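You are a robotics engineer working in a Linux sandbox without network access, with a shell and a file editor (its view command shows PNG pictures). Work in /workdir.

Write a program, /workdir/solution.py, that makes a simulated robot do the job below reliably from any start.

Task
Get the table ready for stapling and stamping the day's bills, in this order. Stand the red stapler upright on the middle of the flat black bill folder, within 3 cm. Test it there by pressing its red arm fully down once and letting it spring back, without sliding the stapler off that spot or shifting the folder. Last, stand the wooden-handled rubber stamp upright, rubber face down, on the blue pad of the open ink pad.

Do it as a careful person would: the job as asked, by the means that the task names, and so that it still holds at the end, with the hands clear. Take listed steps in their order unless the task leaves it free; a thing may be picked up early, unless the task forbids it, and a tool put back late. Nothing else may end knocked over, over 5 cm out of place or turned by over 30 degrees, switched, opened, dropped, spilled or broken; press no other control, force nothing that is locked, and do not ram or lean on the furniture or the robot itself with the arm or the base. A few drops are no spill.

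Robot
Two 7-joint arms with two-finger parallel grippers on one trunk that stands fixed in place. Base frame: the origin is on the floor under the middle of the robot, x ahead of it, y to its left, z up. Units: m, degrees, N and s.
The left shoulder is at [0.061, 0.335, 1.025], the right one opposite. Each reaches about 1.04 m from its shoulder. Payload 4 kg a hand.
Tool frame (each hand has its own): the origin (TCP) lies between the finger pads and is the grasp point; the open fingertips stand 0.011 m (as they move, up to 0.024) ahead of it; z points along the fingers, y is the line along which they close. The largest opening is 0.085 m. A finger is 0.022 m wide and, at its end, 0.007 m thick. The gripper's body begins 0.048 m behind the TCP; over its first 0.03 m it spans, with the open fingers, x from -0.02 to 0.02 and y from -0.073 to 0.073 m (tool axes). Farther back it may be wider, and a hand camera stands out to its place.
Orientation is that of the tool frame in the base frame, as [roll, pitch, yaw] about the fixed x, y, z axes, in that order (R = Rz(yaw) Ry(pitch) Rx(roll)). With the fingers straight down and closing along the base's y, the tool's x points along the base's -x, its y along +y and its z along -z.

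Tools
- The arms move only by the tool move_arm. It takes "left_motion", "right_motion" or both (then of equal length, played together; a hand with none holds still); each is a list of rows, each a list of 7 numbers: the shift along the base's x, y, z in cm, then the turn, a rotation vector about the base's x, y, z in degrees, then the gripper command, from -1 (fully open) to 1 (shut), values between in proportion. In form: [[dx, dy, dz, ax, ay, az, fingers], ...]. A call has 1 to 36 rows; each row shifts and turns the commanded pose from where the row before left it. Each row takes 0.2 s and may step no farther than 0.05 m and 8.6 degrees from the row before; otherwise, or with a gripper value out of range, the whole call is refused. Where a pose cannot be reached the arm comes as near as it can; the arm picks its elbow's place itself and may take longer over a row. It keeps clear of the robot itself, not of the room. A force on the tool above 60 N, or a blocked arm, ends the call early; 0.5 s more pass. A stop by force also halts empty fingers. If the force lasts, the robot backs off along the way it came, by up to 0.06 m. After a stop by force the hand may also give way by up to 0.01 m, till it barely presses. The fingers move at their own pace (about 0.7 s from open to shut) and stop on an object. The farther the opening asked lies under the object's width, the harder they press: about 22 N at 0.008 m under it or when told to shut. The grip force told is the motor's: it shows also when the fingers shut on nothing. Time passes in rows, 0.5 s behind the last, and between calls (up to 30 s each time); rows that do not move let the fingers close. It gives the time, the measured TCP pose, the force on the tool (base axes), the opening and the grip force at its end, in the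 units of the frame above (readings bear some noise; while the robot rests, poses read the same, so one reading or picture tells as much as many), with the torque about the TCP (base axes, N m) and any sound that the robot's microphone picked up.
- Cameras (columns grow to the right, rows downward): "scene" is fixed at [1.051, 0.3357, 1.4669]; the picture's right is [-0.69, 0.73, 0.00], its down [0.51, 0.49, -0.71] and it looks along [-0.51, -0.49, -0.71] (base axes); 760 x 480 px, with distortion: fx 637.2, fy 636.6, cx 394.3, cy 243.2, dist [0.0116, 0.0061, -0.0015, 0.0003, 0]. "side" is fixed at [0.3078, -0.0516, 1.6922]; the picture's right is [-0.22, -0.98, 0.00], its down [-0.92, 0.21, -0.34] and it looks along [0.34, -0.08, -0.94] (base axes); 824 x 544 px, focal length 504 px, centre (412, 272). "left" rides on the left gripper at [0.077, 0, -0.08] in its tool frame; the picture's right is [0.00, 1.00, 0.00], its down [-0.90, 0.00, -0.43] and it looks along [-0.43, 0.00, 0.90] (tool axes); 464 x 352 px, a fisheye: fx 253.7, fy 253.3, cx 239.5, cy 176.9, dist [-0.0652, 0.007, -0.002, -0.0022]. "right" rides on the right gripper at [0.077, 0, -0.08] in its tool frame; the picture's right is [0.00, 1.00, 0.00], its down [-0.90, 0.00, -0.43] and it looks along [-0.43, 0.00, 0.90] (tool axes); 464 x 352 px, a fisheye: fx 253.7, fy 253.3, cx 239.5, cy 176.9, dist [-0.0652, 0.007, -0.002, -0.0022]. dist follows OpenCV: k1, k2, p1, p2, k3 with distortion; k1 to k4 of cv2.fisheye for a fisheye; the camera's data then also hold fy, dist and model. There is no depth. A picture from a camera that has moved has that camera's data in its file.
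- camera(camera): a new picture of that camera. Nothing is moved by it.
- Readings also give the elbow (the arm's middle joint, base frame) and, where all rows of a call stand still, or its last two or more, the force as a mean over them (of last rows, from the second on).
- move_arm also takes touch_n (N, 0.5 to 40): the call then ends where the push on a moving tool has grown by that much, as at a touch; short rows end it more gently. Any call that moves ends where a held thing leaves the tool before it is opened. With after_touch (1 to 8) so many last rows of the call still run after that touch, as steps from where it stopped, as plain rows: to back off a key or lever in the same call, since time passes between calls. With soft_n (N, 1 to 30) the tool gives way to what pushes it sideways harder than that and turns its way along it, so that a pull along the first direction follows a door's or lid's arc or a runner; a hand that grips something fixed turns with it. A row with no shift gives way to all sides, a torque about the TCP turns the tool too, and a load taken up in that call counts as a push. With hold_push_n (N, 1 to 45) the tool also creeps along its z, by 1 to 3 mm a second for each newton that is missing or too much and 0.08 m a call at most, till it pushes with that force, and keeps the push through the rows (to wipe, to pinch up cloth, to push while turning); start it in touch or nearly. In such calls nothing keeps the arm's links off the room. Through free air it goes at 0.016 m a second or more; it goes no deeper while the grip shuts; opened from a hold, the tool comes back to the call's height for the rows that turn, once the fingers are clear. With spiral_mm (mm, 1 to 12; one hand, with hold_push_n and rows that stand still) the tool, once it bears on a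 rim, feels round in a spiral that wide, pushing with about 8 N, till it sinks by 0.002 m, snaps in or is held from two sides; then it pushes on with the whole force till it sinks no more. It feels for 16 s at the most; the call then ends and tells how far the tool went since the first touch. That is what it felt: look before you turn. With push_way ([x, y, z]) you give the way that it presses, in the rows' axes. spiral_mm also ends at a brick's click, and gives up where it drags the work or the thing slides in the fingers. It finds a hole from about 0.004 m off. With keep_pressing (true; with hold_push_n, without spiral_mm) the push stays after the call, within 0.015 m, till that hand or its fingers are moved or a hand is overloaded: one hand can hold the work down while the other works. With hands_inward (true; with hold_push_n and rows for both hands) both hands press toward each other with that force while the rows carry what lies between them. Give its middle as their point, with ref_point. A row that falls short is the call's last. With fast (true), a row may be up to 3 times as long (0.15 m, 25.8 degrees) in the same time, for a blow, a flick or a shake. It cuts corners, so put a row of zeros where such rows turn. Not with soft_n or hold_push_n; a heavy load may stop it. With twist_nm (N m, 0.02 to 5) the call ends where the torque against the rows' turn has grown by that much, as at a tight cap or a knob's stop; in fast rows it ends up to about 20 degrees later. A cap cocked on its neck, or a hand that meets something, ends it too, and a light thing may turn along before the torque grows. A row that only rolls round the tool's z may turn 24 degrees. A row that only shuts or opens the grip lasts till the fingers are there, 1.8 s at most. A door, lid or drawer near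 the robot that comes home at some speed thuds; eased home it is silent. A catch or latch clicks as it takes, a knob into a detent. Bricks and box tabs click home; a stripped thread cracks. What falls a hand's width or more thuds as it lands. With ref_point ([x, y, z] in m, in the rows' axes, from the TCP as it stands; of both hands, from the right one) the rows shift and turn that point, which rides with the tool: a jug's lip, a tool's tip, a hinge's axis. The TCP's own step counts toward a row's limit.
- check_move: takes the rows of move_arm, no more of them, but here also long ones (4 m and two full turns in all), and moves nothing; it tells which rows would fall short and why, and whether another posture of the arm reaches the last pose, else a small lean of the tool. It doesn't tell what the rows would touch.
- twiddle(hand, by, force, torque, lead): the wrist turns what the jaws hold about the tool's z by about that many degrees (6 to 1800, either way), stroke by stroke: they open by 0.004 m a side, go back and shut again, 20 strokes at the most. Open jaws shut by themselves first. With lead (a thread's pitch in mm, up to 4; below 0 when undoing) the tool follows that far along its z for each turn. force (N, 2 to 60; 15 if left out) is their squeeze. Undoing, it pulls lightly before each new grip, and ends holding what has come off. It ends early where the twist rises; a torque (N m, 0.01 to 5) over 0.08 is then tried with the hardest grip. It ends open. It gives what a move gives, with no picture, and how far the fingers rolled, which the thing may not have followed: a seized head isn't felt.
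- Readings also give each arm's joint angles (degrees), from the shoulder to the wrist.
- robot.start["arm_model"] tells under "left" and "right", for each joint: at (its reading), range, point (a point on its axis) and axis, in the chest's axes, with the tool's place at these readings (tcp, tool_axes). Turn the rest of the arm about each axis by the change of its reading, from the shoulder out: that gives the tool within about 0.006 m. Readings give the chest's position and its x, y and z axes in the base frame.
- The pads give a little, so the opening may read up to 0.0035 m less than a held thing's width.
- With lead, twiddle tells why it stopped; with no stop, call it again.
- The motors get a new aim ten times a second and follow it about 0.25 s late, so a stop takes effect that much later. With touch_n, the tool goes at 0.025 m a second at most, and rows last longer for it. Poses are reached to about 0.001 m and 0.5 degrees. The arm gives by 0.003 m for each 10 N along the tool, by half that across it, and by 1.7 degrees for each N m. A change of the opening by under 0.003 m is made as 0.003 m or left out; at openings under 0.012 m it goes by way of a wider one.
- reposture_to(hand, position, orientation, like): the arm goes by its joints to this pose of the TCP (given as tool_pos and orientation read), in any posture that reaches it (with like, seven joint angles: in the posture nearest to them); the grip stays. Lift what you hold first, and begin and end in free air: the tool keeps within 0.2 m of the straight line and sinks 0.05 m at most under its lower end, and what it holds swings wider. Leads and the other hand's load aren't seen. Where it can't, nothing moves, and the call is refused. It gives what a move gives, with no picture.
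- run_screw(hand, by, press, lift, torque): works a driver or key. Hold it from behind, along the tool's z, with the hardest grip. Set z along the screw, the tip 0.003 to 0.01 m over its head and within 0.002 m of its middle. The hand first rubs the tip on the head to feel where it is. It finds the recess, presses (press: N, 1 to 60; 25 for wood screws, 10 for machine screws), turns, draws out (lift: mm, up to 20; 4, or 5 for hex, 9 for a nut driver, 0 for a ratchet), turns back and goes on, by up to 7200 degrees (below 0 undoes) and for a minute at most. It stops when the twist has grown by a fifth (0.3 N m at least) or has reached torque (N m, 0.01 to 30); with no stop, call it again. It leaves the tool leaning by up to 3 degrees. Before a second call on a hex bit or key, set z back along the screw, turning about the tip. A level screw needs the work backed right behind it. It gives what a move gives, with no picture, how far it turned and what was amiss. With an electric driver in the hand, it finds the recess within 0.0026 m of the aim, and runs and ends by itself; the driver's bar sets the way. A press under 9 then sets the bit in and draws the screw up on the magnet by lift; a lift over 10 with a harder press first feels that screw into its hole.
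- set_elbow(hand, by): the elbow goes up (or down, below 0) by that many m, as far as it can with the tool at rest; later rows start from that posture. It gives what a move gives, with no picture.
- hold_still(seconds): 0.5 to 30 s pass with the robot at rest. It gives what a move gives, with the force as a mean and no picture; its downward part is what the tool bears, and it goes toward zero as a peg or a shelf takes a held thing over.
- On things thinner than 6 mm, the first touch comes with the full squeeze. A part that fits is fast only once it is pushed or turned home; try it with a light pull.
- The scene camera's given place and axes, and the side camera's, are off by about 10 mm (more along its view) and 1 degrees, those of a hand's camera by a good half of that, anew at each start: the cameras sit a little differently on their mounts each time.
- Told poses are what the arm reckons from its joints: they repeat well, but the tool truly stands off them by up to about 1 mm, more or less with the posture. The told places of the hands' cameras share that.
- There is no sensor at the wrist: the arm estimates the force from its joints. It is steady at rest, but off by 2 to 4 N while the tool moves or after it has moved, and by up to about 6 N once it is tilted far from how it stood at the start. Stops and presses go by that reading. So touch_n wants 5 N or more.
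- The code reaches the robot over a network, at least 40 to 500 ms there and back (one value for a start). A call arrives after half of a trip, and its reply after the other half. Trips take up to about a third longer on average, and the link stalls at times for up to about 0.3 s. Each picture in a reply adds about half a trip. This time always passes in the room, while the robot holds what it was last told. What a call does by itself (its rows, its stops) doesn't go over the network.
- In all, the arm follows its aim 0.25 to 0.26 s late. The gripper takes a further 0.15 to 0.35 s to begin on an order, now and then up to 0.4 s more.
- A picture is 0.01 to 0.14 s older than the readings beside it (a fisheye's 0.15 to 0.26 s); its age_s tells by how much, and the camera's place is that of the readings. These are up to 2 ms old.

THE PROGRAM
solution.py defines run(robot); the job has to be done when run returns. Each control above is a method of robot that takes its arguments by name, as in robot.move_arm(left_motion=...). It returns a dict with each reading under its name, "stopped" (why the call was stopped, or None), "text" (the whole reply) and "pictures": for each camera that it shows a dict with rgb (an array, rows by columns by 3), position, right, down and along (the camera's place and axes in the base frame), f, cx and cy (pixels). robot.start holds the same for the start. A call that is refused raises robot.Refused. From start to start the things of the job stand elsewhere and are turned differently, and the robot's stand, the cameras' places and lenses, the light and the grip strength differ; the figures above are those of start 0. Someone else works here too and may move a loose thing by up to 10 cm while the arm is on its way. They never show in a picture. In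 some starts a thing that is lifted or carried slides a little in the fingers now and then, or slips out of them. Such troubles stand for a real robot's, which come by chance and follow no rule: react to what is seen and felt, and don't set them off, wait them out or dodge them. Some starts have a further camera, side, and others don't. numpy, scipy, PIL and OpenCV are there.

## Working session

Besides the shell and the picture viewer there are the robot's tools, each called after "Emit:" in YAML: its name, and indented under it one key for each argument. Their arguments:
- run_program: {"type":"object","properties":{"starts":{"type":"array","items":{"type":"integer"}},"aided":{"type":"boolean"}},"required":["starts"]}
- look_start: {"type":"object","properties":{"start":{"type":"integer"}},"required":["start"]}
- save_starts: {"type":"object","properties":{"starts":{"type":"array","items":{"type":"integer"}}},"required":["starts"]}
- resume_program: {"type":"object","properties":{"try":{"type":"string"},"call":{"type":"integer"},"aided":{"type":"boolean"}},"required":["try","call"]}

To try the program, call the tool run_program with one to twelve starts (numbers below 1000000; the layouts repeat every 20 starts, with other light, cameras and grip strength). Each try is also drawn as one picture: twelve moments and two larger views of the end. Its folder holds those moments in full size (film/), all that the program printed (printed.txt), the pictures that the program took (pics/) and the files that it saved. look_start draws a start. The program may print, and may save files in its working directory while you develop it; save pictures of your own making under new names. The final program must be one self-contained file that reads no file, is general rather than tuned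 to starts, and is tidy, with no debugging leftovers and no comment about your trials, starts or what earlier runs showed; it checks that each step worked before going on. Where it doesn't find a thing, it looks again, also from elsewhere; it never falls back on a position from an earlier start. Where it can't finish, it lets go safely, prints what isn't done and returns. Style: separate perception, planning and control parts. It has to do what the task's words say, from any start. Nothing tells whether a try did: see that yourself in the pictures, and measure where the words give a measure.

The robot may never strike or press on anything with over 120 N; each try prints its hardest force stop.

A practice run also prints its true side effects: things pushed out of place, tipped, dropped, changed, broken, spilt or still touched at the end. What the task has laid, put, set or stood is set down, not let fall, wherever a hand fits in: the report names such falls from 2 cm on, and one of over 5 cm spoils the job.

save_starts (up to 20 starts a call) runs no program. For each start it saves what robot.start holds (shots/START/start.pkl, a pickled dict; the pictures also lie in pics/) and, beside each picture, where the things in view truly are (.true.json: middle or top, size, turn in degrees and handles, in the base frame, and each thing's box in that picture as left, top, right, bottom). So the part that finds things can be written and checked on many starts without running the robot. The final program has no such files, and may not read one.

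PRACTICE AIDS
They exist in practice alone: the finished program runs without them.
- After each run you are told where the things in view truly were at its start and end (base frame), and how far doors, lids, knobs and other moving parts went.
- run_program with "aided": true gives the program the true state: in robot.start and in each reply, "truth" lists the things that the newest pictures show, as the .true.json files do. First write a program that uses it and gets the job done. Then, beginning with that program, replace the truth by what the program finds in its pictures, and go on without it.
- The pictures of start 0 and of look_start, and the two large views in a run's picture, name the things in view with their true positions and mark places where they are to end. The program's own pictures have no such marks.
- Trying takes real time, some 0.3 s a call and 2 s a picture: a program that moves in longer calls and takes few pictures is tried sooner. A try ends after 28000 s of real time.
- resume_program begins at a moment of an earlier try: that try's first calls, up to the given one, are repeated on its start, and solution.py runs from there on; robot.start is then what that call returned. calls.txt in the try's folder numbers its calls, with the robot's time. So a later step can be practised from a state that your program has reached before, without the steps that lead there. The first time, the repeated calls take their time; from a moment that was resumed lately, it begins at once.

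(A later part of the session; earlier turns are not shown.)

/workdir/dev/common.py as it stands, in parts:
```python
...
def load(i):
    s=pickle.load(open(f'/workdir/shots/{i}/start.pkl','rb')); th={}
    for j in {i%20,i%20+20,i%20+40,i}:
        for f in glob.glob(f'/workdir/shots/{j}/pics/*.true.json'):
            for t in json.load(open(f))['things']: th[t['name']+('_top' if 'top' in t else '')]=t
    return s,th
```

```bash
cd /workdir && cat src/d_planning.py
```

```text
# =============================================================================
# Planning
# =============================================================================

OPEN = 0.085
APPROACH_OPENING = 0.064
HOVER = 0.095               # the hand looks and waits this far back along its fingers
CARRY_HEIGHT = 0.035        # of a carried thing's underside over the table
FINGERS_DOWN = np.diag([-1.0, 1.0, -1.0, 1.0])
CAMERA_IN_TOOL = np.array([0.077, 0.0, -0.08])
TABLE = Box.spanning((0.15, 1.3), (-0.8, 0.8), (0, TABLE_HEIGHT))


def backed(pose, distance=HOVER):
    return pose @ shift(z=-distance)


def leaning(azimuth, lean, flipped=False):
    """Tool orientation whose fingers point down and, by `lean`, toward `azimuth`; the jaws close level."""
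    return turn("z", azimuth) @ turn("y", -lean) @ FINGERS_DOWN @ turn("z", 180 * flipped)


def between(start, end, share, long_way=False):
    """The pose part way from one to another, turning about the vertical the short or the long way."""
    quaternion = Rotation.from_matrix(end[:3, :3] @ start[:3, :3].T).as_quat()
    twist = wrap(np.degrees(2 * np.arctan2(quaternion[2], quaternion[3])))
    twist -= 360 * np.sign(twist) * long_way
    rest = rotvec_between(start, turn("z", -twist) @ end)
    pose = turn("z", share * twist) @ spin(share * rest) @ start
    pose[:3, 3] = start[:3, 3] + share * (end[:3, 3] - start[:3, 3])
    return pose


def path_through(keys, stride=0.025, swing=6.0):
    """One pose for each row of a move through key poses, easing in and out at each."""
    path = []
    for start, end in zip(keys, keys[1:]):
        length = max(np.linalg.norm(end[:3, 3] - start[:3, 3]) / stride,
                     np.degrees(np.linalg.norm(rotvec_between(start, end))) / swing)
        if length > 1e-3:
            speeds = np.ones(int(np.ceil(length)) + 1)
            speeds[[0, -1]] = 0.5
            path += [between(start, end, share) for share in np.cumsum(speeds) / speeds.sum()]
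    return path or keys[-1:]


def finger_balls(opening):
    """Rows of (x, y, z, radius) in the tool frame that cover the fingers."""
    half, tip = opening / 2, fingertip_reach(opening)
    pads = [(x, side * (half + 0.004), z, 0.007)
            for side, x, z in product((1, -1), (-0.006, 0.006), (tip - 0.006, tip - 0.02))]
    links = [ball for side in (1, -1) for ball in ((0, side * (half + 0.014), -0.025, 0.018),
                                                   (0, side * (0.034 + half / 2), -0.06, 0.024))]
    return np.array(pads + links)


BODY_BALLS = np.array([
    (0, 0, -0.070, 0.026), (0, 0, -0.105, 0.045), (0, 0, -0.15, 0.05), (0, 0, -0.2, 0.052), (0, 0, -0.25, 0.052),
    (0, 0, -0.31, 0.06), (0.08, 0, -0.092, 0.028), (-0.045, 0, -0.1, 0.032),
    (0.055, 0.025, -0.175, 0.038), (0.055, -0.025, -0.175, 0.038)])


def hand_balls(opening):
    return np.vstack([finger_balls(opening), BODY_BALLS])


def load_balls(kind, held):
    """Small balls over the faces of a held thing, in the tool frame; `held` is its pose there."""
    points = []
    for box in kind.bulk:
        ticks = [np.linspace(-half, half, int(half / 0.009) + 2) for half in box.half]
        points.append(apply(held @ box.pose, np.array(list(product(*ticks)))))
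    points = np.concatenate(points)
    return np.c_[points, np.full(len(points), 0.002)]


def clearance(poses, balls, boxes):
    """For each tool pose, the least gap between its balls and the boxes."""
    poses = np.asarray(poses)
    centres = np.einsum("...ij,bj->...bi", poses[..., :3, :3], balls[:, :3]) + poses[..., None, :3, 3]
    gaps = [(box.distance(centres) - balls[:, 3]).min(axis=-1) for box in boxes]
    return np.min(gaps + [np.ones(poses.shape[:-2])], axis=0)


class Arm:
    """The kinematics of one arm, to rehearse paths before they are played."""

    def __init__(self, start, side):
        model = start["arm_model"][side]
        chest = shift(*start["chest position"])
        chest[:3, :3] = np.transpose(start["chest axes"])
        tool = shift(*model["tcp"])
        tool[:3, :3] = Rotation.from_matrix(np.transpose(model["tool_axes"])).as_matrix()
        self.side, self.tool = side, chest @ tool
        self.at = np.radians(model["at"])
        self.limits = np.radians(np.array(model["range"]) + [5, -5])
        self.points = apply(chest, model["point"])
        self.axes = unit(np.array(model["axis"]) @ chest[:3, :3].T)
        shoulder, elbow, wrist = self.points[[1, 3, 5]]
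        self.shoulder, self.hand_length = shoulder, np.linalg.norm(self.tool[:3, 3] - wrist)
        self.reach = np.linalg.norm(elbow - shoulder) + np.linalg.norm(wrist - elbow)

    def slack(self, poses):
        """How much farther the arm could stretch at these tool poses."""
        wrist = poses[..., :3, 3] - self.hand_length * poses[..., :3, 2]
        return self.reach - np.linalg.norm(wrist - self.shoulder, axis=-1)

    def forward(self, joints):
        """The tool's pose, and each joint's place and axis."""
        moved, points, axes = np.eye(4), [], []
        for point, axis, angle in zip(self.points, self.axes, joints - self.at):
            points.append(apply(moved, point))
            axes.append(moved[:3, :3] @ axis)
            step = spin(axis * angle)
            step[:3, 3] = point - step[:3, :3] @ point
            moved = moved @ step
        return moved @ self.tool, np.array(points), np.array(axes)

    def follow(self, joints, path):
        """Follow a path with the least joint motion, as the robot does.

        Gives the last joint angles and points along the arm at each pose, or None if it can't.
        """
        limbs = []
        tool, points, axes = self.forward(joints)
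        for pose in path:
            before = joints
            for gain in (0.5, 1.0, 1.0):
                error = np.r_[pose[:3, 3] - tool[:3, 3], cv2.Rodrigues(pose[:3, :3] @ tool[:3, :3].T)[0].ravel()]
                jacobian = np.vstack([np.cross(axes, tool[:3, 3] - points).T, axes.T])
                joints = joints + gain * jacobian.T @ np.linalg.solve(jacobian @ jacobian.T + 1e-5 * np.eye(6), error)
                tool, points, axes = self.forward(joints)
            outside = (joints < np.minimum(self.limits[:, 0], before)) | (joints > np.maximum(self.limits[:, 1], before))
            if outside.any() or np.abs(joints - before).max() > 0.35 or np.linalg.norm(pose[:3, 3] - tool[:3, 3]) > 0.002:
                return None
            limbs.append(np.vstack([np.linspace(points[1], points[3], 5)[2:], np.linspace(points[3], points[5], 5)[1:]]))
        return joints, np.array(limbs)


@dataclass
class State:
    """A hand's tool pose and joint angles."""
    arm: Arm
    pose: np.ndarray
    joints: np.ndarray


@dataclass
class Move:
    path: list
    end: State


@dataclass
class Grip:
    """A way to take a thing: the tool's pose in the thing's frame."""
    reach: np.ndarray       # as the open jaws come in
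    hold: np.ndarray        # once the jaws have squared the thing
    cost: float


def stapler_grips():
    """Across the red shell, over the centre of weight.  Slightly askew grips are for the edge of reach."""
    grips = []
    for lean, flipped, skew, roll in product(range(-40, 41, 10), (False, True), (0, -10, 10), (0, -5, 5, -10, 10)):
        at_shell = shift(x=-0.003, z=0.044)
        square = leaning(0, lean, flipped) @ shift(z=0.003)
        grips.append(Grip(at_shell @ turn("z", skew) @ turn("x", roll) @ square, at_shell @ square,
                          0.012 * abs(lean) + 0.08 * abs(skew) + 0.12 * abs(roll)))
    return grips


def stamp_grips():
    """On the round knob, from any side."""
    grips = []
    for azimuth, lean, flipped in product(range(0, 360, 15), range(0, 51, 10), (False, True)):
        if lean or not flipped:
            pose = shift(*KNOB_MIDDLE) @ leaning(azimuth, lean, flipped)
            grips.append(Grip(pose, pose, 0.015 * lean))
    return grips


GRIPS = {STAPLER: stapler_grips(), STAMP: stamp_grips()}


class Planner:
    """Chooses hands, grips and paths that keep clear of everything the scene knows."""

    def __init__(self, scene):
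        self.scene = scene

    def obstacles(self, without=()):
        return [Box(box.pose, box.half + [0.004, 0.004, 0]) for box in self.scene.boxes(without)] + [TABLE]

    def rehearse(self, state, path, balls, margin, without=()):
        """The move along a path, if it keeps the margin (or all the room it begins with) everywhere."""
        boxes = self.obstacles(without)
        gaps = clearance([state.pose] + path, balls, boxes)
        if gaps.min() < min(margin, gaps[0] - 0.001) or state.arm.slack(np.array(path)).min() < 0.004:
            return None
        followed = state.arm.follow(state.joints, path)
        if followed is None:
            return None
        joints, limbs = followed
        gaps = np.min([box.distance(limbs).min(axis=1) for box in boxes], axis=0)
        return Move(path, State(state.arm, path[-1], joints)) if gaps.min() > min(0.07, gaps[0] - 0.001) else None

    def straight(self, state, end, opening, without=()):
        """A short straight move toward or away from a thing."""
        return self.rehearse(state, path_through([state.pose, end], 0.015), hand_balls(opening), 0.002, without)

    def travel(self, state, end, opening=OPEN):
        """A move of the empty hand through free air."""
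        start, balls = state.pose, hand_balls(opening)
        margin = min(0.025, float(clearance(end, balls, self.obstacles())) - 0.001)
        if margin < 0.005 or state.arm.slack(end) < 0.008:
            return None

        def raised(pose, height):
            return shift(z=max(0.0, TABLE_HEIGHT + height - pose[2, 3])) @ pose

        for height, inward, long_way in product((0, 0.22, 0.36), (0, 0.12), (False, True)):
            middle = between(start, end, 0.5, long_way)
            middle = raised(shift(*inward * unit(state.arm.shoulder - middle[:3, 3])[:2]) @ middle, height)
            routes = [[start, middle, end]]
            if height:
                routes.append([start, raised(start, height), middle, raised(end, height), end])
                routes.append([start, raised(start, height), middle, end])
            elif not inward and not long_way:
                routes = [[start, end]]
            for keys in routes:
                move = self.rehearse(state, path_through(keys, 0.035, 7.0), balls, margin)
                if move:
                    return move
        return None

    def first_travel(self, state, poses, tries=12, opening=OPEN):
        """The move to the first of some poses that the hand can get to."""
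        balls, boxes = hand_balls(opening), self.obstacles()
        poses = [pose for pose in poses if state.arm.slack(pose) > 0.015 and clearance(pose, balls, boxes) > 0.02]
        return next(filter(None, (self.travel(state, pose, opening) for pose in poses[:tries])), None)

    def park(self, state):
        """A move back and out to the side, where the hand is out of the other one's way."""
        x, y, _ = state.arm.shoulder
        spots = [shift(x + ahead, y + np.sign(y) * 0.15, TABLE_HEIGHT + 0.38) for ahead in (0.33, 0.42)]
        return self.first_travel(state, [spot @ leaning(azimuth, 0) for azimuth in (0, 90, -90, 180) for spot in spots])

    def viewpoint(self, state, point, distance, unlike=()):
        """A move to where the hand's camera sees a point, turned well away from the given headings."""
        tall = self.scene.boxes(without=JOB_KINDS)
        around = point + 0.05 * np.array([(1, 1, 0), (1, -1, 0), (-1, 1, 0), (-1, -1, 0)])
        options = []
        for azimuth, lean, flipped, nearer in product(range(0, 360, 20), range(0, 41, 10), (False, True), (0, 0.05)):
            pose = backed(shift(*point) @ leaning(azimuth, lean, flipped), distance - nearer)
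            eye = apply(pose, CAMERA_IN_TOOL)
            if (lean or not flipped) and not any(box.hides(eye, around).any() for box in tall):
                likeness = sum(max(0.0, 90 - abs(wrap(heading(pose) - other))) for other in unlike)
                swing = np.degrees(np.linalg.norm(rotvec_between(state.pose, pose)))
                options.append((2 * lean + 0.3 * swing + 2 * likeness + 400 * nearer, pose))
        return self.first_travel(state, [pose for _, pose in sorted(options, key=lambda option: option[0])], tries=25)

    def goals(self, kind, base):
        """Poses in which a thing stands on the middle of its base, each with a cost."""
        pose = self.scene.things[base].pose
        if kind is STAPLER:
            yaws = range(0, 360, 15)
            return [(pose @ shift(z=FOLDER_THICKNESS) @ turn("z", yaw), 0.003 * abs(wrap(yaw - 90, 180))) for yaw in yaws]
        return [(pose @ shift(z=PAD_HEIGHT) @ turn("z", yaw + off), 0.06 * abs(off))
                for yaw in (0, 180) for off in (0, -5, 5, -10, 10)]

    def over_table(self, points, without=()):
        """Whether points lie amid the things, and so surely over the table."""
        corners = np.concatenate([box.corners() for kind, thing in self.scene.things.items()
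                                  if kind is not TREE and kind not in without for box in thing.boxes()[-1:]])
        hull = cv2.convexHull(corners[:, :2].astype(np.float32))
        return np.array([cv2.pointPolygonTest(hull, (float(x), float(y)), False) >= 0 for x, y, *_ in points])

    def spare_spots(self, kind, near):
        """Free places on the table to put a thing down and take it anew, each with a cost."""
        room = np.linalg.norm(kind.bulk[0].half[:2]) + 0.015
        grid = np.array([(near[0] + dx, near[1] + dy, TABLE_HEIGHT + 0.005)
                         for dx, dy in product(np.arange(-0.3, 0.31, 0.03), repeat=2)])
        gaps = np.min([box.distance(grid) for box in self.scene.boxes(without=(kind,))], axis=0)
        spots = grid[(gaps > room) & self.over_table(grid)]
        spots = sorted(spots, key=lambda spot: np.linalg.norm(spot - near))[:8]
        return [(shift(x, y, TABLE_HEIGHT) @ turn("z", yaw), 3 * np.hypot(x - near[0], y - near[1]))
                for x, y, _ in spots for yaw in range(0, 360, 30)]

    def lift(self, state, kind, held):
        """The straight lift of a thing just taken; `held` is its pose in the tool frame."""
        upright_height = apply(np.linalg.inv(held), np.zeros(3))[2]
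        rise = max(TABLE_HEIGHT + CARRY_HEIGHT + upright_height - state.pose[2, 3], 0.01)
        path = path_through([state.pose, shift(z=rise) @ state.pose], 0.01)
        return self.rehearse(state, path, hand_balls(KNOB_WIDTH), 0.002, without=(kind,))

    def carry(self, state, kind, held, goal):
        """A low move of a held thing to just over its goal: straight, else round or over what is in the way."""
        start = state.pose
        end = shift(z=TABLE_HEIGHT + CARRY_HEIGHT - goal[2, 3]) @ goal @ np.linalg.inv(held)
        balls = np.vstack([hand_balls(KNOB_WIDTH), load_balls(kind, held)])
        margin = min(0.012, float(clearance(end, balls, self.obstacles(without=(kind,)))) - 0.001)
        if margin < 0.003:
            return None
        sideways = unit(np.cross([0, 0, 1], end[:3, 3] - start[:3, 3]))
        detours = product((0, -0.03, 0.03, -0.06, 0.06, -0.1, 0.1, -0.15, 0.15), (0.5, 0.25, 0.75))
        for long_way in (False, True):
            routes = [] if long_way else [[start, end]]
            for aside, share in detours:
                middle = shift(*aside * sideways) @ between(start, end, share, long_way)
                if (aside or long_way) and self.over_table([middle[:3, 3]])[0]:
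                    routes.append([start, middle, end])
            for rise in (0.035, 0.06, 0.125):
                keys = [start, between(start, end, 0.5, long_way), end]
                routes.append([start] + [shift(z=rise) @ key for key in keys] + [end])
            for keys in routes:
                move = self.rehearse(state, path_through(keys, 0.018, 5.0), balls, margin, without=(kind,))
                if move:
                    return move
            detours = [(0, 0.5)]
        return None

    def put_down(self, state, kind, held, goal):
        """The carry to a goal, if the hand can then also set the thing down and back away."""
        place = goal @ np.linalg.inv(held)
        carry = self.carry(state, kind, held, goal)
        lower = carry and self.straight(carry.end, place, APPROACH_OPENING, without=(kind,))
        leave = lower and self.straight(lower.end, backed(place), APPROACH_OPENING, without=(kind,))
        return carry if leave else None

    def _strain(self, arm, poses, kind):
        """A cost for working at tool poses near the end of reach or close to things; infinite where it can't."""
        boxes = self.obstacles(without=(kind, FOLDER, PAD))[:-1]
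        slack = np.minimum(arm.slack(poses), arm.slack(poses @ shift(z=-HOVER)))
        gaps = np.minimum(clearance(poses, hand_balls(APPROACH_OPENING), boxes),
                          clearance(poses @ shift(z=-HOVER), hand_balls(OPEN), boxes) - 0.005)
        cost = 25 * np.maximum(0.055 - slack, 0) + 30 * np.maximum(0.04 - gaps, 0)
        return np.where((slack > 0.012) & (gaps > 0.004), cost, np.inf)

    def best_carry(self, state, kind, held, goals):
        """The carry to the best of some goals for a thing in the hand, and that goal."""
        places = np.array([goal for goal, _ in goals]) @ np.linalg.inv(held)
        swings = np.array([np.linalg.norm(rotvec_between(state.pose, place)) for place in places])
        costs = self._strain(state.arm, places, kind) + [cost for _, cost in goals] + 0.3 * swings
        for index in np.argsort(costs)[:min(12, np.isfinite(costs).sum())]:
            carry = self.put_down(state, kind, held, goals[index][0])
            if carry:
                return carry, goals[index][0]
        return None, None

    def transfer(self, states, kind, goals):
        """The best grip, and the move to hover over it, from which a thing can be brought to one of the goals.

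        `states` lists the hands, the preferred one first.
        """
        thing, grips = self.scene.things[kind], GRIPS[kind]
        picks = thing.pose @ np.array([grip.reach for grip in grips])
        places = np.array([goal for goal, _ in goals])[:, None] @ np.array([grip.hold for grip in grips])
        turning = np.arccos(np.clip((np.einsum("gij,kgij->kg", picks[:, :3, :3], places[..., :3, :3]) - 1) / 2, -1, 1))
        fits = (clearance(picks, BODY_BALLS, thing.boxes()) > -0.001) & (picks[:, 2, 2] < -0.55)
        costs = []
        for rank, state in enumerate(states):
            reaching = [np.linalg.norm(rotvec_between(state.pose, pick)) for pick in picks]
            per_goal = self._strain(state.arm, places, kind) + 0.3 * turning + [[cost] for _, cost in goals]
            costs.append(per_goal.min(axis=0) + self._strain(state.arm, picks, kind) + np.where(fits, 0, np.inf)
                         + [grip.cost for grip in grips] + 0.12 * np.array(reaching) + 0.6 * rank)
        costs = np.array(costs)
        for index in np.argsort(costs, axis=None)[:min(40, np.isfinite(costs).sum())]:
            hand, number = np.unravel_index(index, costs.shape)
            grip, held = grips[number], np.linalg.inv(grips[number].hold)
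            approach = self.travel(states[hand], backed(picks[number]))
            descend = approach and self.straight(approach.end, picks[number], APPROACH_OPENING, without=(kind,))
            lift = descend and self.lift(descend.end, kind, held)
            if lift and self.best_carry(lift.end, kind, held, goals)[0]:
                return grip, approach
        return None, None

    def press(self, state):
        """The move to hover over the stapler's nose, and the tool pose at which shut fingers touch it."""
        stapler = self.scene.things[STAPLER]
        spot = apply(stapler.pose, STAPLER_PRESS_SPOT)
        options = []
        for lean, azimuth, flipped in product((0, 10, 20, 30), range(0, 360, 45), (False, True)):
            pose = shift(*spot) @ leaning(heading(stapler.pose) + azimuth, lean, flipped) @ shift(z=-fingertip_reach(0))
            pose = shift(z=0.011 * np.sin(np.radians(lean))) @ pose
            cost = self._strain(state.arm, pose, STAPLER) + 0.05 * lean + 0.3 * (azimuth % 90 > 0)
            options.append((cost + 0.3 * np.linalg.norm(rotvec_between(state.pose, pose)), pose))
        for cost, pose in sorted(options, key=lambda option: option[0])[:20]:
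            approach = np.isfinite(cost) and self.travel(state, backed(pose))
            if approach and self.straight(approach.end, shift(z=-0.018) @ pose, 0.0, without=(STAPLER,)):
                return approach, pose
        return None, None
```

```bash
cd /workdir && cat src/e_control.py src/f_job.py
```

```text
# =============================================================================
# Control
# =============================================================================

class Setback(Exception):
    """A step did not work; the job may take it up again."""


class Hand:
    """Plays moves on one arm and reads its senses."""

    def __init__(self, robot, side):
        self.robot, self.side = robot, side
        self.arm = Arm(robot.start, side)
        self.reading = robot.start
        self.asked_opening = OPEN

    @property
    def pose(self):
        pose = shift(*self.reading[f"{self.side}_tool_pos"])
        pose[:3, :3] = Rotation.from_euler("xyz", self.reading[f"{self.side}_orientation"], degrees=True).as_matrix()
        return pose

    @property
    def state(self):
        return State(self.arm, self.pose, np.radians(self.reading[f"{self.side}_joint angles"]))

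    @property
    def opening(self):
        return self.reading[f"{self.side}_width"]

    @property
    def upward_force(self):
        return self.reading[f"{self.side}_contact_force"][2]

    def _play(self, steps, **options):
        """Play rows of shifts and turns (radians).  Gives the reason if the robot stopped early."""
        fingers = 1 - 2 * self.asked_opening / OPEN
        rows = [[*map(float, 100 * step[:3]), *map(float, np.degrees(step[3:])), fingers] for step in np.asarray(steps)]
        for first in range(0, len(rows), 36):
            try:
                self.reading = self.robot.move_arm(**{f"{self.side}_motion": rows[first:first + 36]}, **options)
            except self.robot.Refused as refusal:
                raise Setback(f"a move was refused: {refusal}") from refusal
            if self.reading["stopped"]:
                return self.reading["stopped"]
        return None

    def _steps(self, path):
        poses = [self.pose, *path]
        return [np.r_[end[:3, 3] - start[:3, 3], rotvec_between(start, end)] for start, end in zip(poses, poses[1:])]

    def follow(self, path):
        """Go along a path and check that the hand got to its end."""
        stopped = self._play(self._steps(path) + [np.zeros(6)])
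        if stopped or np.linalg.norm(self.pose[:3, 3] - path[-1][:3, 3]) > 0.012:
            raise Setback(f"the {self.side} hand did not finish a move: {stopped or 'it fell short'}")

    def feel_toward(self, end, stride, force=6.0):
        """Go straight toward a pose until something is touched.  Gives whether something was."""
        last_touch = None
        while self._play(self._steps(path_through([self.pose, end], stride)), touch_n=force):
            if "left the tool" in self.reading["stopped"]:
                raise Setback("the thing slipped out of the fingers")
            # The force reading is noisy in motion, so a touch counts when it repeats at the same place.
            if last_touch is not None and np.linalg.norm(self.pose[:3, 3] - last_touch) < 0.002:
                return True
            last_touch, stride = self.pose[:3, 3], 0.0015
        return False

    def nudge(self, offset):
        """Shift the commanded pose a little, then rest so that the force reads steady."""
        return self._play([np.r_[offset, 0, 0, 0]] + [np.zeros(6)] * 2)

    def set_opening(self, opening):
        if opening != self.asked_opening:
            self.asked_opening = opening
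            self._play([np.zeros(6)])

    def view(self, mount):
        picture = self.robot.camera(camera=self.side)["pictures"][self.side]
        return View(picture, mount, self.pose, self.opening)

    def set_down(self, place):
        """Lower the held thing until it stands, let go and back away."""
        self.feel_toward(shift(z=-0.005) @ place, 0.002, force=5.0)
        if self.pose[2, 3] > place[2, 3] + 0.009:
            raise Setback("the thing met something above its place")
        self.let_go()

    def let_go(self):
        self.set_opening(APPROACH_OPENING)
        self.follow(path_through([self.pose, backed(self.pose)], 0.015))
        self.set_opening(OPEN)

    def press_stapler(self, stapler, touch):
        """Push the stapler's arm down along its arc till it bottoms out, then let it up.

        `touch` is the tool pose at which the fingers meet the arm.  Gives how far the arm went down.
        """
        lever = STAPLER_PRESS_SPOT - STAPLER_HINGE
        arc = np.array([stapler[:3, :3] @ (apply(turn("y", angle), lever) - lever)
                        for angle in np.linspace(0, STAPLER_STROKE, 5)])
        stroke, stride = -arc[-1, 2], 0.003
        if self.feel_toward(shift(z=0.004) @ touch, 0.01):
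            raise Setback("the fingers met something above the stapler")
        self.nudge(np.zeros(3))
        idle_force, ordered, depth = self.upward_force, 0.0, touch[2, 3] - self.pose[2, 3]
        while depth < stroke + 0.008 and self.upward_force - idle_force < 50:
            aim = touch[:2, 3] + [np.interp(depth + 0.001, -arc[:, 2], arc[:, axis]) for axis in (0, 1)]
            stopped = self.nudge(np.r_[np.clip(0.7 * (aim - self.pose[:2, 3]), -0.001, 0.001), -stride])
            ordered, before, depth = ordered + stride, depth, touch[2, 3] - self.pose[2, 3]
            if stopped or (depth > 0.6 * stroke and depth - before < 0.25 * stride):
                break
        force = self.upward_force - idle_force
        back = np.r_[-0.8 * arc[-1, :2], ordered, 0, 0, 0]
        self._play([back / 10] * 10)
        self.follow(path_through([self.pose, backed(touch)], 0.015))
        return depth / stroke, force


# =============================================================================
# The job
# =============================================================================

GRIP_WIDTHS = {STAPLER: 0.0355, STAMP: KNOB_WIDTH}


class Job:
    """Runs the steps in order, checks each, and takes a step up again after a setback."""

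    def __init__(self, robot):
        self.robot = robot
        self.scene = Scene()
        self.planner = Planner(self.scene)
        self.hands = [Hand(robot, side) for side in ("left", "right")]      # the working hand comes first
        self.parked = set()
        self.load = None            # the kind in the working hand, with its pose in the tool frame
        self.disturbed = set()      # kinds that may have tipped over

    @property
    def hand(self):
        return self.hands[0]

    # ---- moving about ----

    def go(self, move, purpose):
        if move is None:
            raise Setback(f"there is no clear way {purpose}")
        self.hand.follow(move.path)

    def work_with(self, side):
        """Make a hand the working one and move the other out of its way."""
        self.hands.sort(key=lambda hand: hand.side != side)
        idle = self.hands[1]
        if idle.side not in self.parked:
            move = self.planner.park(idle.state)
            if move is None:
                raise Setback(f"the {idle.side} hand can't get out of the way")
            idle.follow(move.path)
        self.parked = {idle.side}

    # ---- looking ----

    def look(self):
        view = self.hand.view(self.scene.mounts[self.hand.side])
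        return self.scene.update(view, self.hand.side, tipped=self.disturbed)

    def study(self, kind, distance=0.24):
        """Look at a thing from above, from other sides if need be, and search the table if it isn't there."""
        headings = []
        for attempt in range(4):
            if kind not in self.scene.things or attempt == 2:
                self.search_table([kind])
            move = self.planner.viewpoint(self.hand.state, self.scene.things[kind].pose[:3, 3], distance, headings)
            self.go(move, f"to look at the {kind.name}")
            headings.append(heading(self.hand.pose))
            if kind in self.look() and self.scene.things[kind].shown > 0.55:
                return
        raise Setback(f"the {kind.name} is not clearly seen")

    def search_table(self, kinds):
        """Find things anew, with the fixed cameras and with the working hand high over the table."""
        fixed = [name for name in self.robot.start["pictures"] if name not in self.scene.mounts]
        others = [thing.pose[:3, 3] for kind, thing in self.scene.things.items() if kind in JOB_KINDS]
        middle = np.mean(others, axis=0) if others else WORK_AREA.pose[:3, 3]
        views, headings = [], []
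        for offset in ((0, 0, 0), (-0.15, 0, 0), (0.15, 0, 0), (0, 0.15, 0), (0, -0.15, 0)):
            move = self.planner.viewpoint(self.hand.state, middle + offset, 0.37, headings[-1:])
            if move is None:
                continue
            self.hand.follow(move.path)
            headings.append(heading(self.hand.pose))
            views.append(self.hand.view(self.scene.mounts[self.hand.side]))
            fixed_views = [View(self.robot.camera(camera=name)["pictures"][name]) for name in fixed]
            self.scene.survey(views + fixed_views, kinds, tipped=bool(self.disturbed))
            if all(kind in self.scene.things for kind in kinds):
                return
        missing = " and the ".join(kind.name for kind in kinds if kind not in self.scene.things)
        raise Setback(f"the {missing} can't be found")

    def calibrate_hand(self, kind):
        """Look at a thing from different sides, so that the camera's mount can be worked out."""
        headings = [heading(self.hand.pose)]
        while not self.scene.is_calibrated(self.hand.side) and len(headings) < 4:
            move = self.planner.viewpoint(self.hand.state, self.scene.things[kind].pose[:3, 3], 0.18, headings)
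            self.go(move, f"to look at the {kind.name}")
            headings.append(heading(self.hand.pose))
            self.look()

    def first_survey(self):
        start = self.robot.start
        hands = {hand.side: hand for hand in self.hands}
        views = [View(picture, tool=hands[name].pose if name in hands else None)
                 for name, picture in start["pictures"].items()]
        self.scene.survey(views, (TREE, DISPENSER) + JOB_KINDS)

    # ---- picking and placing ----

    def plan_transfer(self, kind, base):
        """A grip that brings the thing onto its base, or else to a spot from where it can be taken anew."""
        states = [hand.state for hand in self.hands]
        grip, approach = self.planner.transfer(states, kind, self.planner.goals(kind, base))
        if grip is None:
            grip, approach = self.planner.transfer(states, kind, self.waypoints(kind, base))
        if grip is None:
            raise Setback(f"no hand can reach the {kind.name}")
        return grip, approach

    def waypoints(self, kind, base):
        place = (self.scene.things[kind].pose[:3, 3] + self.scene.things[base].pose[:3, 3]) / 2
        return self.planner.spare_spots(kind, place - [0.1, 0, 0])

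    def hover_over(self, kind, base):
        """Bring the best hand over a thing, following it if it gets moved.  Gives the grip."""
        prepared = set()
        for _ in range(7):
            grip, approach = self.plan_transfer(kind, base)
            side = approach.end.arm.side
            self.work_with(side)
            if side not in prepared:
                prepared.add(side)
                self.study(base)
                self.study(kind)
                self.calibrate_hand(kind)
                continue
            self.hand.follow(approach.path)
            planned = self.scene.things[kind].pose
            if kind not in self.look():
                self.study(kind)
                continue
            found = self.scene.things[kind].pose
            if apart(planned, found) < 0.012 and np.linalg.norm(rotvec_between(planned, found)) < np.radians(8):
                return grip
        raise Setback(f"the {kind.name} does not stay where it was seen")

    def pick_up(self, kind, base):
        grip = self.hover_over(kind, base)
        hand, thing = self.hand, self.scene.things[kind]
        target = thing.pose @ grip.reach
        hand.set_opening(APPROACH_OPENING)
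        hand.follow(path_through([hand.pose, backed(target)]))
        self.disturbed.add(kind)
        if hand.feel_toward(target, 0.005):
            raise Setback(f"the fingers met something on the way to the {kind.name}")
        between_fingers = settle(hand.view(self.scene.mounts[hand.side]), thing, reaches=(0.006, 0.003, 0.002))
        if between_fingers.fit < 0.35 or apart(between_fingers.pose, thing.pose) > 0.006:
            raise Setback(f"the {kind.name} is not between the fingers")
        hand.set_opening(0.0)
        if abs(hand.opening - GRIP_WIDTHS[kind]) > 0.006:
            raise Setback(f"the grip on the {kind.name} is {1000 * hand.opening:.0f} mm wide")
        self.load = kind, np.linalg.inv(grip.hold)
        self.go(self.planner.lift(hand.state, *self.load), f"to lift the {kind.name}")

    def check_load(self):
        """See how the held thing sits in the fingers now.  Gives the other kinds that the picture shows."""
        (kind, held), hand = self.load, self.hand
        if hand.opening < GRIP_WIDTHS[kind] - 0.015:
            raise Setback(f"the {kind.name} slipped out of the fingers")
        view = hand.view(self.scene.mounts[hand.side])
        thing = self.scene.find_in_hand(view, kind, hand.pose @ held)
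        if thing.fit > 0.4:
            self.load = kind, np.linalg.inv(hand.pose) @ thing.pose
        self.scene.things[kind] = Thing(kind, hand.pose @ self.load[1])
        return self.scene.update(view, hand.side, skip=(kind,))

    def bring_to(self, kind, base):
        """Carry the held thing over its base, following the base if it gets moved, and set it down."""
        self.check_load()
        for _ in range(5):
            carry, goal = self.planner.best_carry(self.hand.state, *self.load, self.planner.goals(kind, base))
            if carry is None:
                return self.set_aside(self.waypoints(kind, base))
            on_base = np.linalg.inv(self.scene.things[base].pose) @ goal
            self.hand.follow(carry.path)
            if base not in self.check_load():
                raise Setback(f"the {base.name} is not under the {kind.name}")
            goal, thing = self.scene.things[base].pose @ on_base, self.scene.things[kind]
            if apart(thing.pose, goal) < 0.008 and np.linalg.norm(rotvec_between(thing.pose, goal)) < np.radians(6):
                return self.set_down(goal)
        raise Setback(f"the {kind.name} does not stay over the {base.name}")

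    def set_down(self, goal):
        kind, held = self.load
        place = goal @ np.linalg.inv(held)
        self.hand.follow(path_through([self.hand.pose, shift(z=0.014) @ place], 0.006, 2.0))
        self.hand.set_down(place)
        self.scene.things[kind], self.load = Thing(kind, goal), None

    def set_aside(self, spots):
        carry, goal = self.planner.best_carry(self.hand.state, *self.load, spots)
        self.go(carry, "to put the thing aside")
        self.check_load()
        self.set_down(goal)

    def recover(self):
        """After a setback: put down what is held, open the hand and lift it clear."""
        hand = self.hand
        if self.load is not None:
            kind, held = self.load
            self.scene.things[kind] = Thing(kind, hand.pose @ held)
            if hand.opening > GRIP_WIDTHS[kind] - 0.015:
                try:
                    self.set_aside(self.planner.spare_spots(kind, hand.pose[:3, 3]))
                except Setback:
                    hand.feel_toward(shift(z=TABLE_HEIGHT + 0.02 - hand.pose[2, 3]) @ hand.pose, 0.003)
            self.scene.things[kind].pose[2, 3] = self.scene.level_under(kind, self.scene.things[kind].pose[:3, 3])
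            self.load = None
        if hand.pose[2, 3] < TABLE_HEIGHT + 0.12:
            hand.let_go()
        hand.set_opening(OPEN)

    # ---- the steps ----

    def stands_on(self, kind, base):
        """Whether the thing was last seen upright and well placed on its base."""
        thing, under = self.scene.things[kind], self.scene.things[base]
        if not thing.upright:
            return False
        if kind is STAPLER:
            return apart(thing.pose, under.pose) < 0.018
        foot = apply(np.linalg.inv(under.pose), thing.boxes()[0].corners())
        return bool((np.abs(foot[:, :2]) < [0.048, 0.029]).all())

    def confirm(self, kind, base):
        """Look whether the thing stands on its base."""
        seen = self.look()
        for unseen in {kind, base} - set(seen):
            self.study(unseen)
        return self.stands_on(kind, base)

    def stand(self, kind, base):
        """Pick a thing up and stand it on its base, unless it is there already."""
        missing = [wanted for wanted in (kind, base) if wanted not in self.scene.things]
        if missing:
            self.work_with(self.hand.side)
            self.search_table(missing)
        if kind in self.disturbed and self.confirm(kind, base):
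            return
        self.pick_up(kind, base)
        self.bring_to(kind, base)
        if not self.confirm(kind, base):
            raise Setback(f"the {kind.name} does not stand well on the {base.name} yet")

    def place_stapler(self):
        self.stand(STAPLER, FOLDER)

    def test_stapler(self):
        self.stand(STAPLER, FOLDER)
        approach, touch = self.planner.press(self.hand.state)
        self.go(approach, "to the stapler's arm")
        planned = self.scene.things[STAPLER].pose
        if not self.confirm(STAPLER, FOLDER) or apart(self.hand.pose, backed(touch)) > 0.01:
            raise Setback("the stapler has to be looked at again")
        stapler = self.scene.things[STAPLER].pose
        if apart(stapler, planned) > 0.01 or abs(wrap(heading(stapler) - heading(planned))) > 10:
            raise Setback("the stapler has moved")
        touch = stapler @ np.linalg.inv(planned) @ touch
        self.hand.set_opening(0.0)
        share, force = self.hand.press_stapler(stapler, touch)
        self.hand.set_opening(OPEN)
        if not 0.75 < share < 1.4 or force < 3:
            raise Setback(f"the stapler's arm went down by {share:.0%} of its stroke, under {force:.0f} N")

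    def place_stamp(self):
        self.stand(STAMP, PAD)

    def persist(self, step, tries=7):
        for _ in range(tries):
            try:
                step()
                return True
            except Setback as setback:
                print(f"Setback: {setback}.")
            try:
                self.recover()
            except Setback as setback:
                print(f"While backing off: {setback}.")
        return False

    def run(self):
        steps = [("standing the stapler on the folder", self.place_stapler),
                 ("testing the stapler", self.test_stapler),
                 ("checking the stapler's place", self.place_stapler),
                 ("standing the stamp on the ink pad", self.place_stamp)]
        self.first_survey()
        while steps and self.persist(steps[0][1]):
            steps.pop(0)
        move = self.planner.park(self.hand.state)
        if move:
            self.persist(lambda: self.hand.follow(move.path), tries=1)
        print("Not done: " + "; ".join(name for name, _ in steps) + "." if steps else "The job is done.")


def run(robot):
    Job(robot).run()
```

View /workdir/start0/pics/000_scene.png

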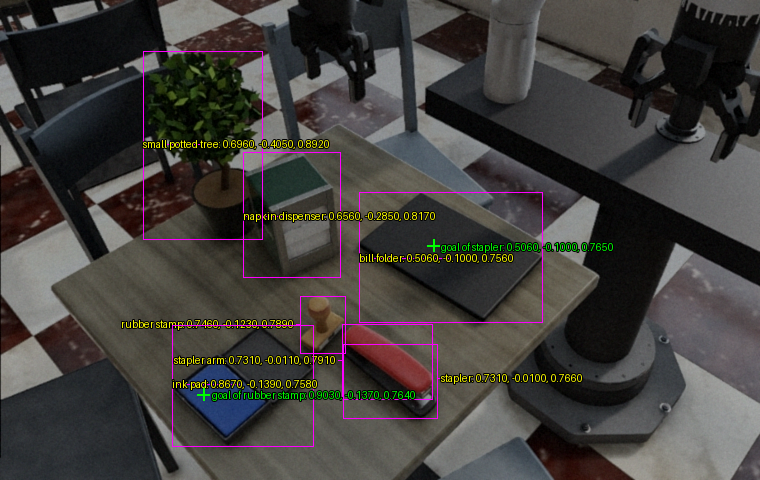

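```bash
cd /workdir && cat dev/common.py dev/test_detect.py dev/test_survey.py mont.py; ls shots/0 shots/0/*; python3 -c "
import json;print(json.dumps(json.load(open([f for f in __import__('glob').glob('shots/0/**/*scene*.true.json',recursive=True)][0])),indent=0)[:3000])"; cat runs/003_start17/calls.txt | head -30
```

```text
import pickle,json,glob,numpy as np
def load(i):
    s=pickle.load(open(f'/workdir/shots/{i}/start.pkl','rb')); th={}
    for j in {i%20,i%20+20,i%20+40,i}:
        for f in glob.glob(f'/workdir/shots/{j}/pics/*.true.json'):
            for t in json.load(open(f))['things']: th[t['name']+('_top' if 'top' in t else '')]=t
    return s,th
import sys,time; sys.path[:0]=['.','dev']
from lib import *
from common import load
from multiprocessing import Pool
cv2.setNumThreads(1)
NAME={STAPLER:'stapler',FOLDER:'bill folder',STAMP:'rubber stamp',PAD:'ink pad_top',TREE:'small potted tree',DISPENSER:'napkin dispenser'}
def truth(th,k):
    t=th[NAME[k]]; c=t.get('centre',t.get('top')); return shift(c[0],c[1],.75)@turn('z',t['yaw']+(180 if k is STAPLER else 0))
def tool(s,h):
    T=shift(*s[h+'_tool_pos']); T[:3,:3]=Rotation.from_euler('xyz',s[h+'_orientation'],degrees=True).as_matrix(); return T
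def one(i):
    s,th=load(i); out=[]
    for cam,p in s['pictures'].items():
        v=View(p,tool=tool(s,cam) if cam in('left','right') else None)
        for k in KINDS:
            if NAME[k] not in th: continue
            t0=time.time(); f=search(v,k); T=truth(th,k); e=trace_edges(v,k,T,.002)
            out.append((i,cam,k.name,e.shown,time.time()-t0,[(apart(g.pose,T),wrap(heading(g.pose)-heading(T),k.period),g.match,g.fit,g.shown) for g in f]))
    return out
if __name__=='__main__':
    import pickle
    R=sum(Pool(2).map(one,range(int(sys.argv[1]),int(sys.argv[2]))),[]); pickle.dump(R,open('my/det.pkl','wb'))
    for k in KINDS:
        for cam in('scene','side','left','right'):
            r=[x for x in R if x[1]==cam and x[2]==k.name]; vis=[x for x in r if x[3]>.8]
            good=[x for x in vis if x[5] and x[5][0][0]<.035]; bad=[g for x in r for g in x[5] if g[0]>.06]
            G=np.array([x[5][0] for x in good]).reshape(-1,5)
            pc=lambda a:np.round(np.percentile(a,[0,10,50,90,100]),2) if len(a) else ''
            print(f'{k.name:16s} {cam:5s} n={len(r)} vis={len(vis)} good={len(good)} t={np.mean([x[4] for x in r]):.2f} err_mm',pc(np.round(G[:,0]*1e3)),'yawbad',(abs(G[:,1])>12).sum(),'match',pc(G[:,2]),'fit',pc(G[:,3]),'| false best',[tuple(np.round(g[2:],2).tolist()) for g in sorted(bad,key=lambda g:-g[2]-g[3])[:2]],'miss',[x[0] for x in vis if x not in good])
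import sys,time; sys.path[:0]=['.','dev']
from test_detect import *
class Fake:
    def __init__(s,st): s.start=st
def one(a):
    i,side=a
    s,th=load(i)
    if not side: s['pictures'].pop('side',None)
    j=Job(Fake(s)); t0=time.time(); j.first_survey(); o=f'{i} side={side} {time.time()-t0:.1f}s'; bad=False
    for k in KINDS:
        t=j.scene.things.get(k)
        if NAME[k] not in th: continue
        if t is None: o+=f' {k.name}:NONE'; bad=True; continue
        T=truth(th,k); e=apart(t.pose,T)*1e3; y=wrap(heading(t.pose)-heading(T),k.period if k is not DISPENSER else 90)
        o+=f' {k.name}:{e:.0f}/{y:.0f}'; bad|=e>30 or (abs(y)>15 and k.crisp)
    return bad,o
if __name__=='__main__':
    R=Pool(2).map(one,[(i,sd) for i in range(int(sys.argv[1]),int(sys.argv[2])) for sd in map(int,sys.argv[3])])
    for b,o in R:
        if b: print(o)
    print(sum(b for b,o in R),'of',len(R))
import sys,cv2,numpy as np,os
out,cols,scale=sys.argv[1],int(sys.argv[2]),float(sys.argv[3])
ims=[]
for f in sys.argv[4:]:
    im=cv2.imread(f); im=cv2.resize(im,None,fx=scale,fy=scale,interpolation=cv2.INTER_CUBIC if scale>1 else cv2.INTER_AREA)
    cv2.putText(im,os.path.basename(f)[:-4],(5,18),0,.55,(0,255,255),2); ims.append(im)
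H=max(i.shape[0] for i in ims);W=max(i.shape[1] for i in ims)
ims=[cv2.copyMakeBorder(i,0,H-i.shape[0],0,W-i.shape[1],0) for i in ims]
while len(ims)%cols: ims.append(ims[0]*0)
cv2.imwrite(out,np.vstack([np.hstack(ims[k:k+cols]) for k in range(0,len(ims),cols)]))
shots/0/start.pkl

shots/0:
pics
start.pkl

shots/0/pics:
000_left.json
000_left.png
000_left.true.json
000_right.json
000_right.png
000_right.true.json
000_scene.json
000_scene.png
000_scene.true.json
000_side.json
000_side.png
000_side.true.json
{
"time_s": 0.0,
"things": [
{
"name": "stapler",
"centre": [
0.731,
-0.01,
0.766
],
"size": [
0.15,
0.038,
0.032
],
"yaw": -90.0,
"tilt": 0,
"foot_top_z": [
0.75,
0.782
],
"box": [
343,
344,
437,
418
]
},
{
"name": "bill folder",
"centre": [
0.506,
-0.1,
0.756
],
"size": [
0.16,
0.24,
0.012
],
"yaw": -176.0,
"tilt": 0,
"foot_top_z": [
0.75,
0.762
],
"box": [
359,
192,
542,
322
]
},
{
"name": "stapler arm",
"centre": [
0.731,
-0.011,
0.791
],
"handles": [
[
0.731,
0.03,
0.806
]
],
"moves": "turns",
"axis": [
-1.0,
0.0,
0.0
],
"pivot": [
0.731,
-0.069,
0.774
],
"now": -0.0,
"shut_open": [
0.0,
9.0
],
"box": [
342,
324,
432,
399
]
},
{
"name": "rubber stamp",
"centre": [
0.746,
-0.123,
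0.789
],
"size": [
0.062,
0.032,
0.078
],
"yaw": -171.0,
"tilt": 0,
"foot_top_z": [
0.75,
0.828
],
"handles": [
[
0.746,
-0.123,
0.811
]
],
"box": [
300,
296,
345,
353
]
},
{
"name": "ink pad",
"top": [
0.903,
-0.137,
0.764
],
"size": [
0.096,
0.058
],
"yaw": 93.0
},
{
"name": "napkin dispenser",
"centre": [
0.656,
-0.285,
0.817
],
"size": [
0.095,
0.1,
0.135
],
"yaw": 166.0,
"tilt": 0,
"foot_top_z": [
0.75,
0.885
],
"box": [
243,
152,
340,
277
]
},
{
"name": "small potted tree",
"centre": [
0.696,
-0.405,
0.892
],
"size": [
0.13,
0.13,
0.285
],
"yaw": -180.0,
"tilt": 0,
"foot_top_z": [
0.75,
1.035
],
"box": [
143,
51,
262,
239
]
},
{
"name": "ink pad",
"centre": [
0.867,
-0.139,
0.758
],
"size": [
0.11,
0.144,
0.016
],
"yaw": 93.0,
"tilt": 0,
"foot_top_z": [
0.75,
0.766
],
"box": [
172,
325,
313,
446
]
}
]
}
1 2.5 s move_arm
2 4.1 s move_arm
3 4.2 s camera
4 5.5 s move_arm
5 6.3 s move_arm
6 6.4 s camera
7 8.2 s move_arm
8 9.8 s move_arm
9 9.8 s camera
10 11.7 s move_arm
11 12.5 s move_arm
12 12.6 s camera
13 14.0 s move_arm
14 14.8 s move_arm
15 14.9 s camera
16 17.3 s move_arm
17 18.1 s move_arm
18 18.2 s camera
19 20.1 s move_arm
20 20.9 s move_arm
21 21.0 s camera
22 22.6 s move_arm
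23 23.4 s move_arm
24 23.4 s camera
25 24.9 s move_arm
26 25.7 s move_arm
27 25.8 s camera
28 27.2 s move_arm
29 28.0 s move_arm
30 28.1 s camera
```

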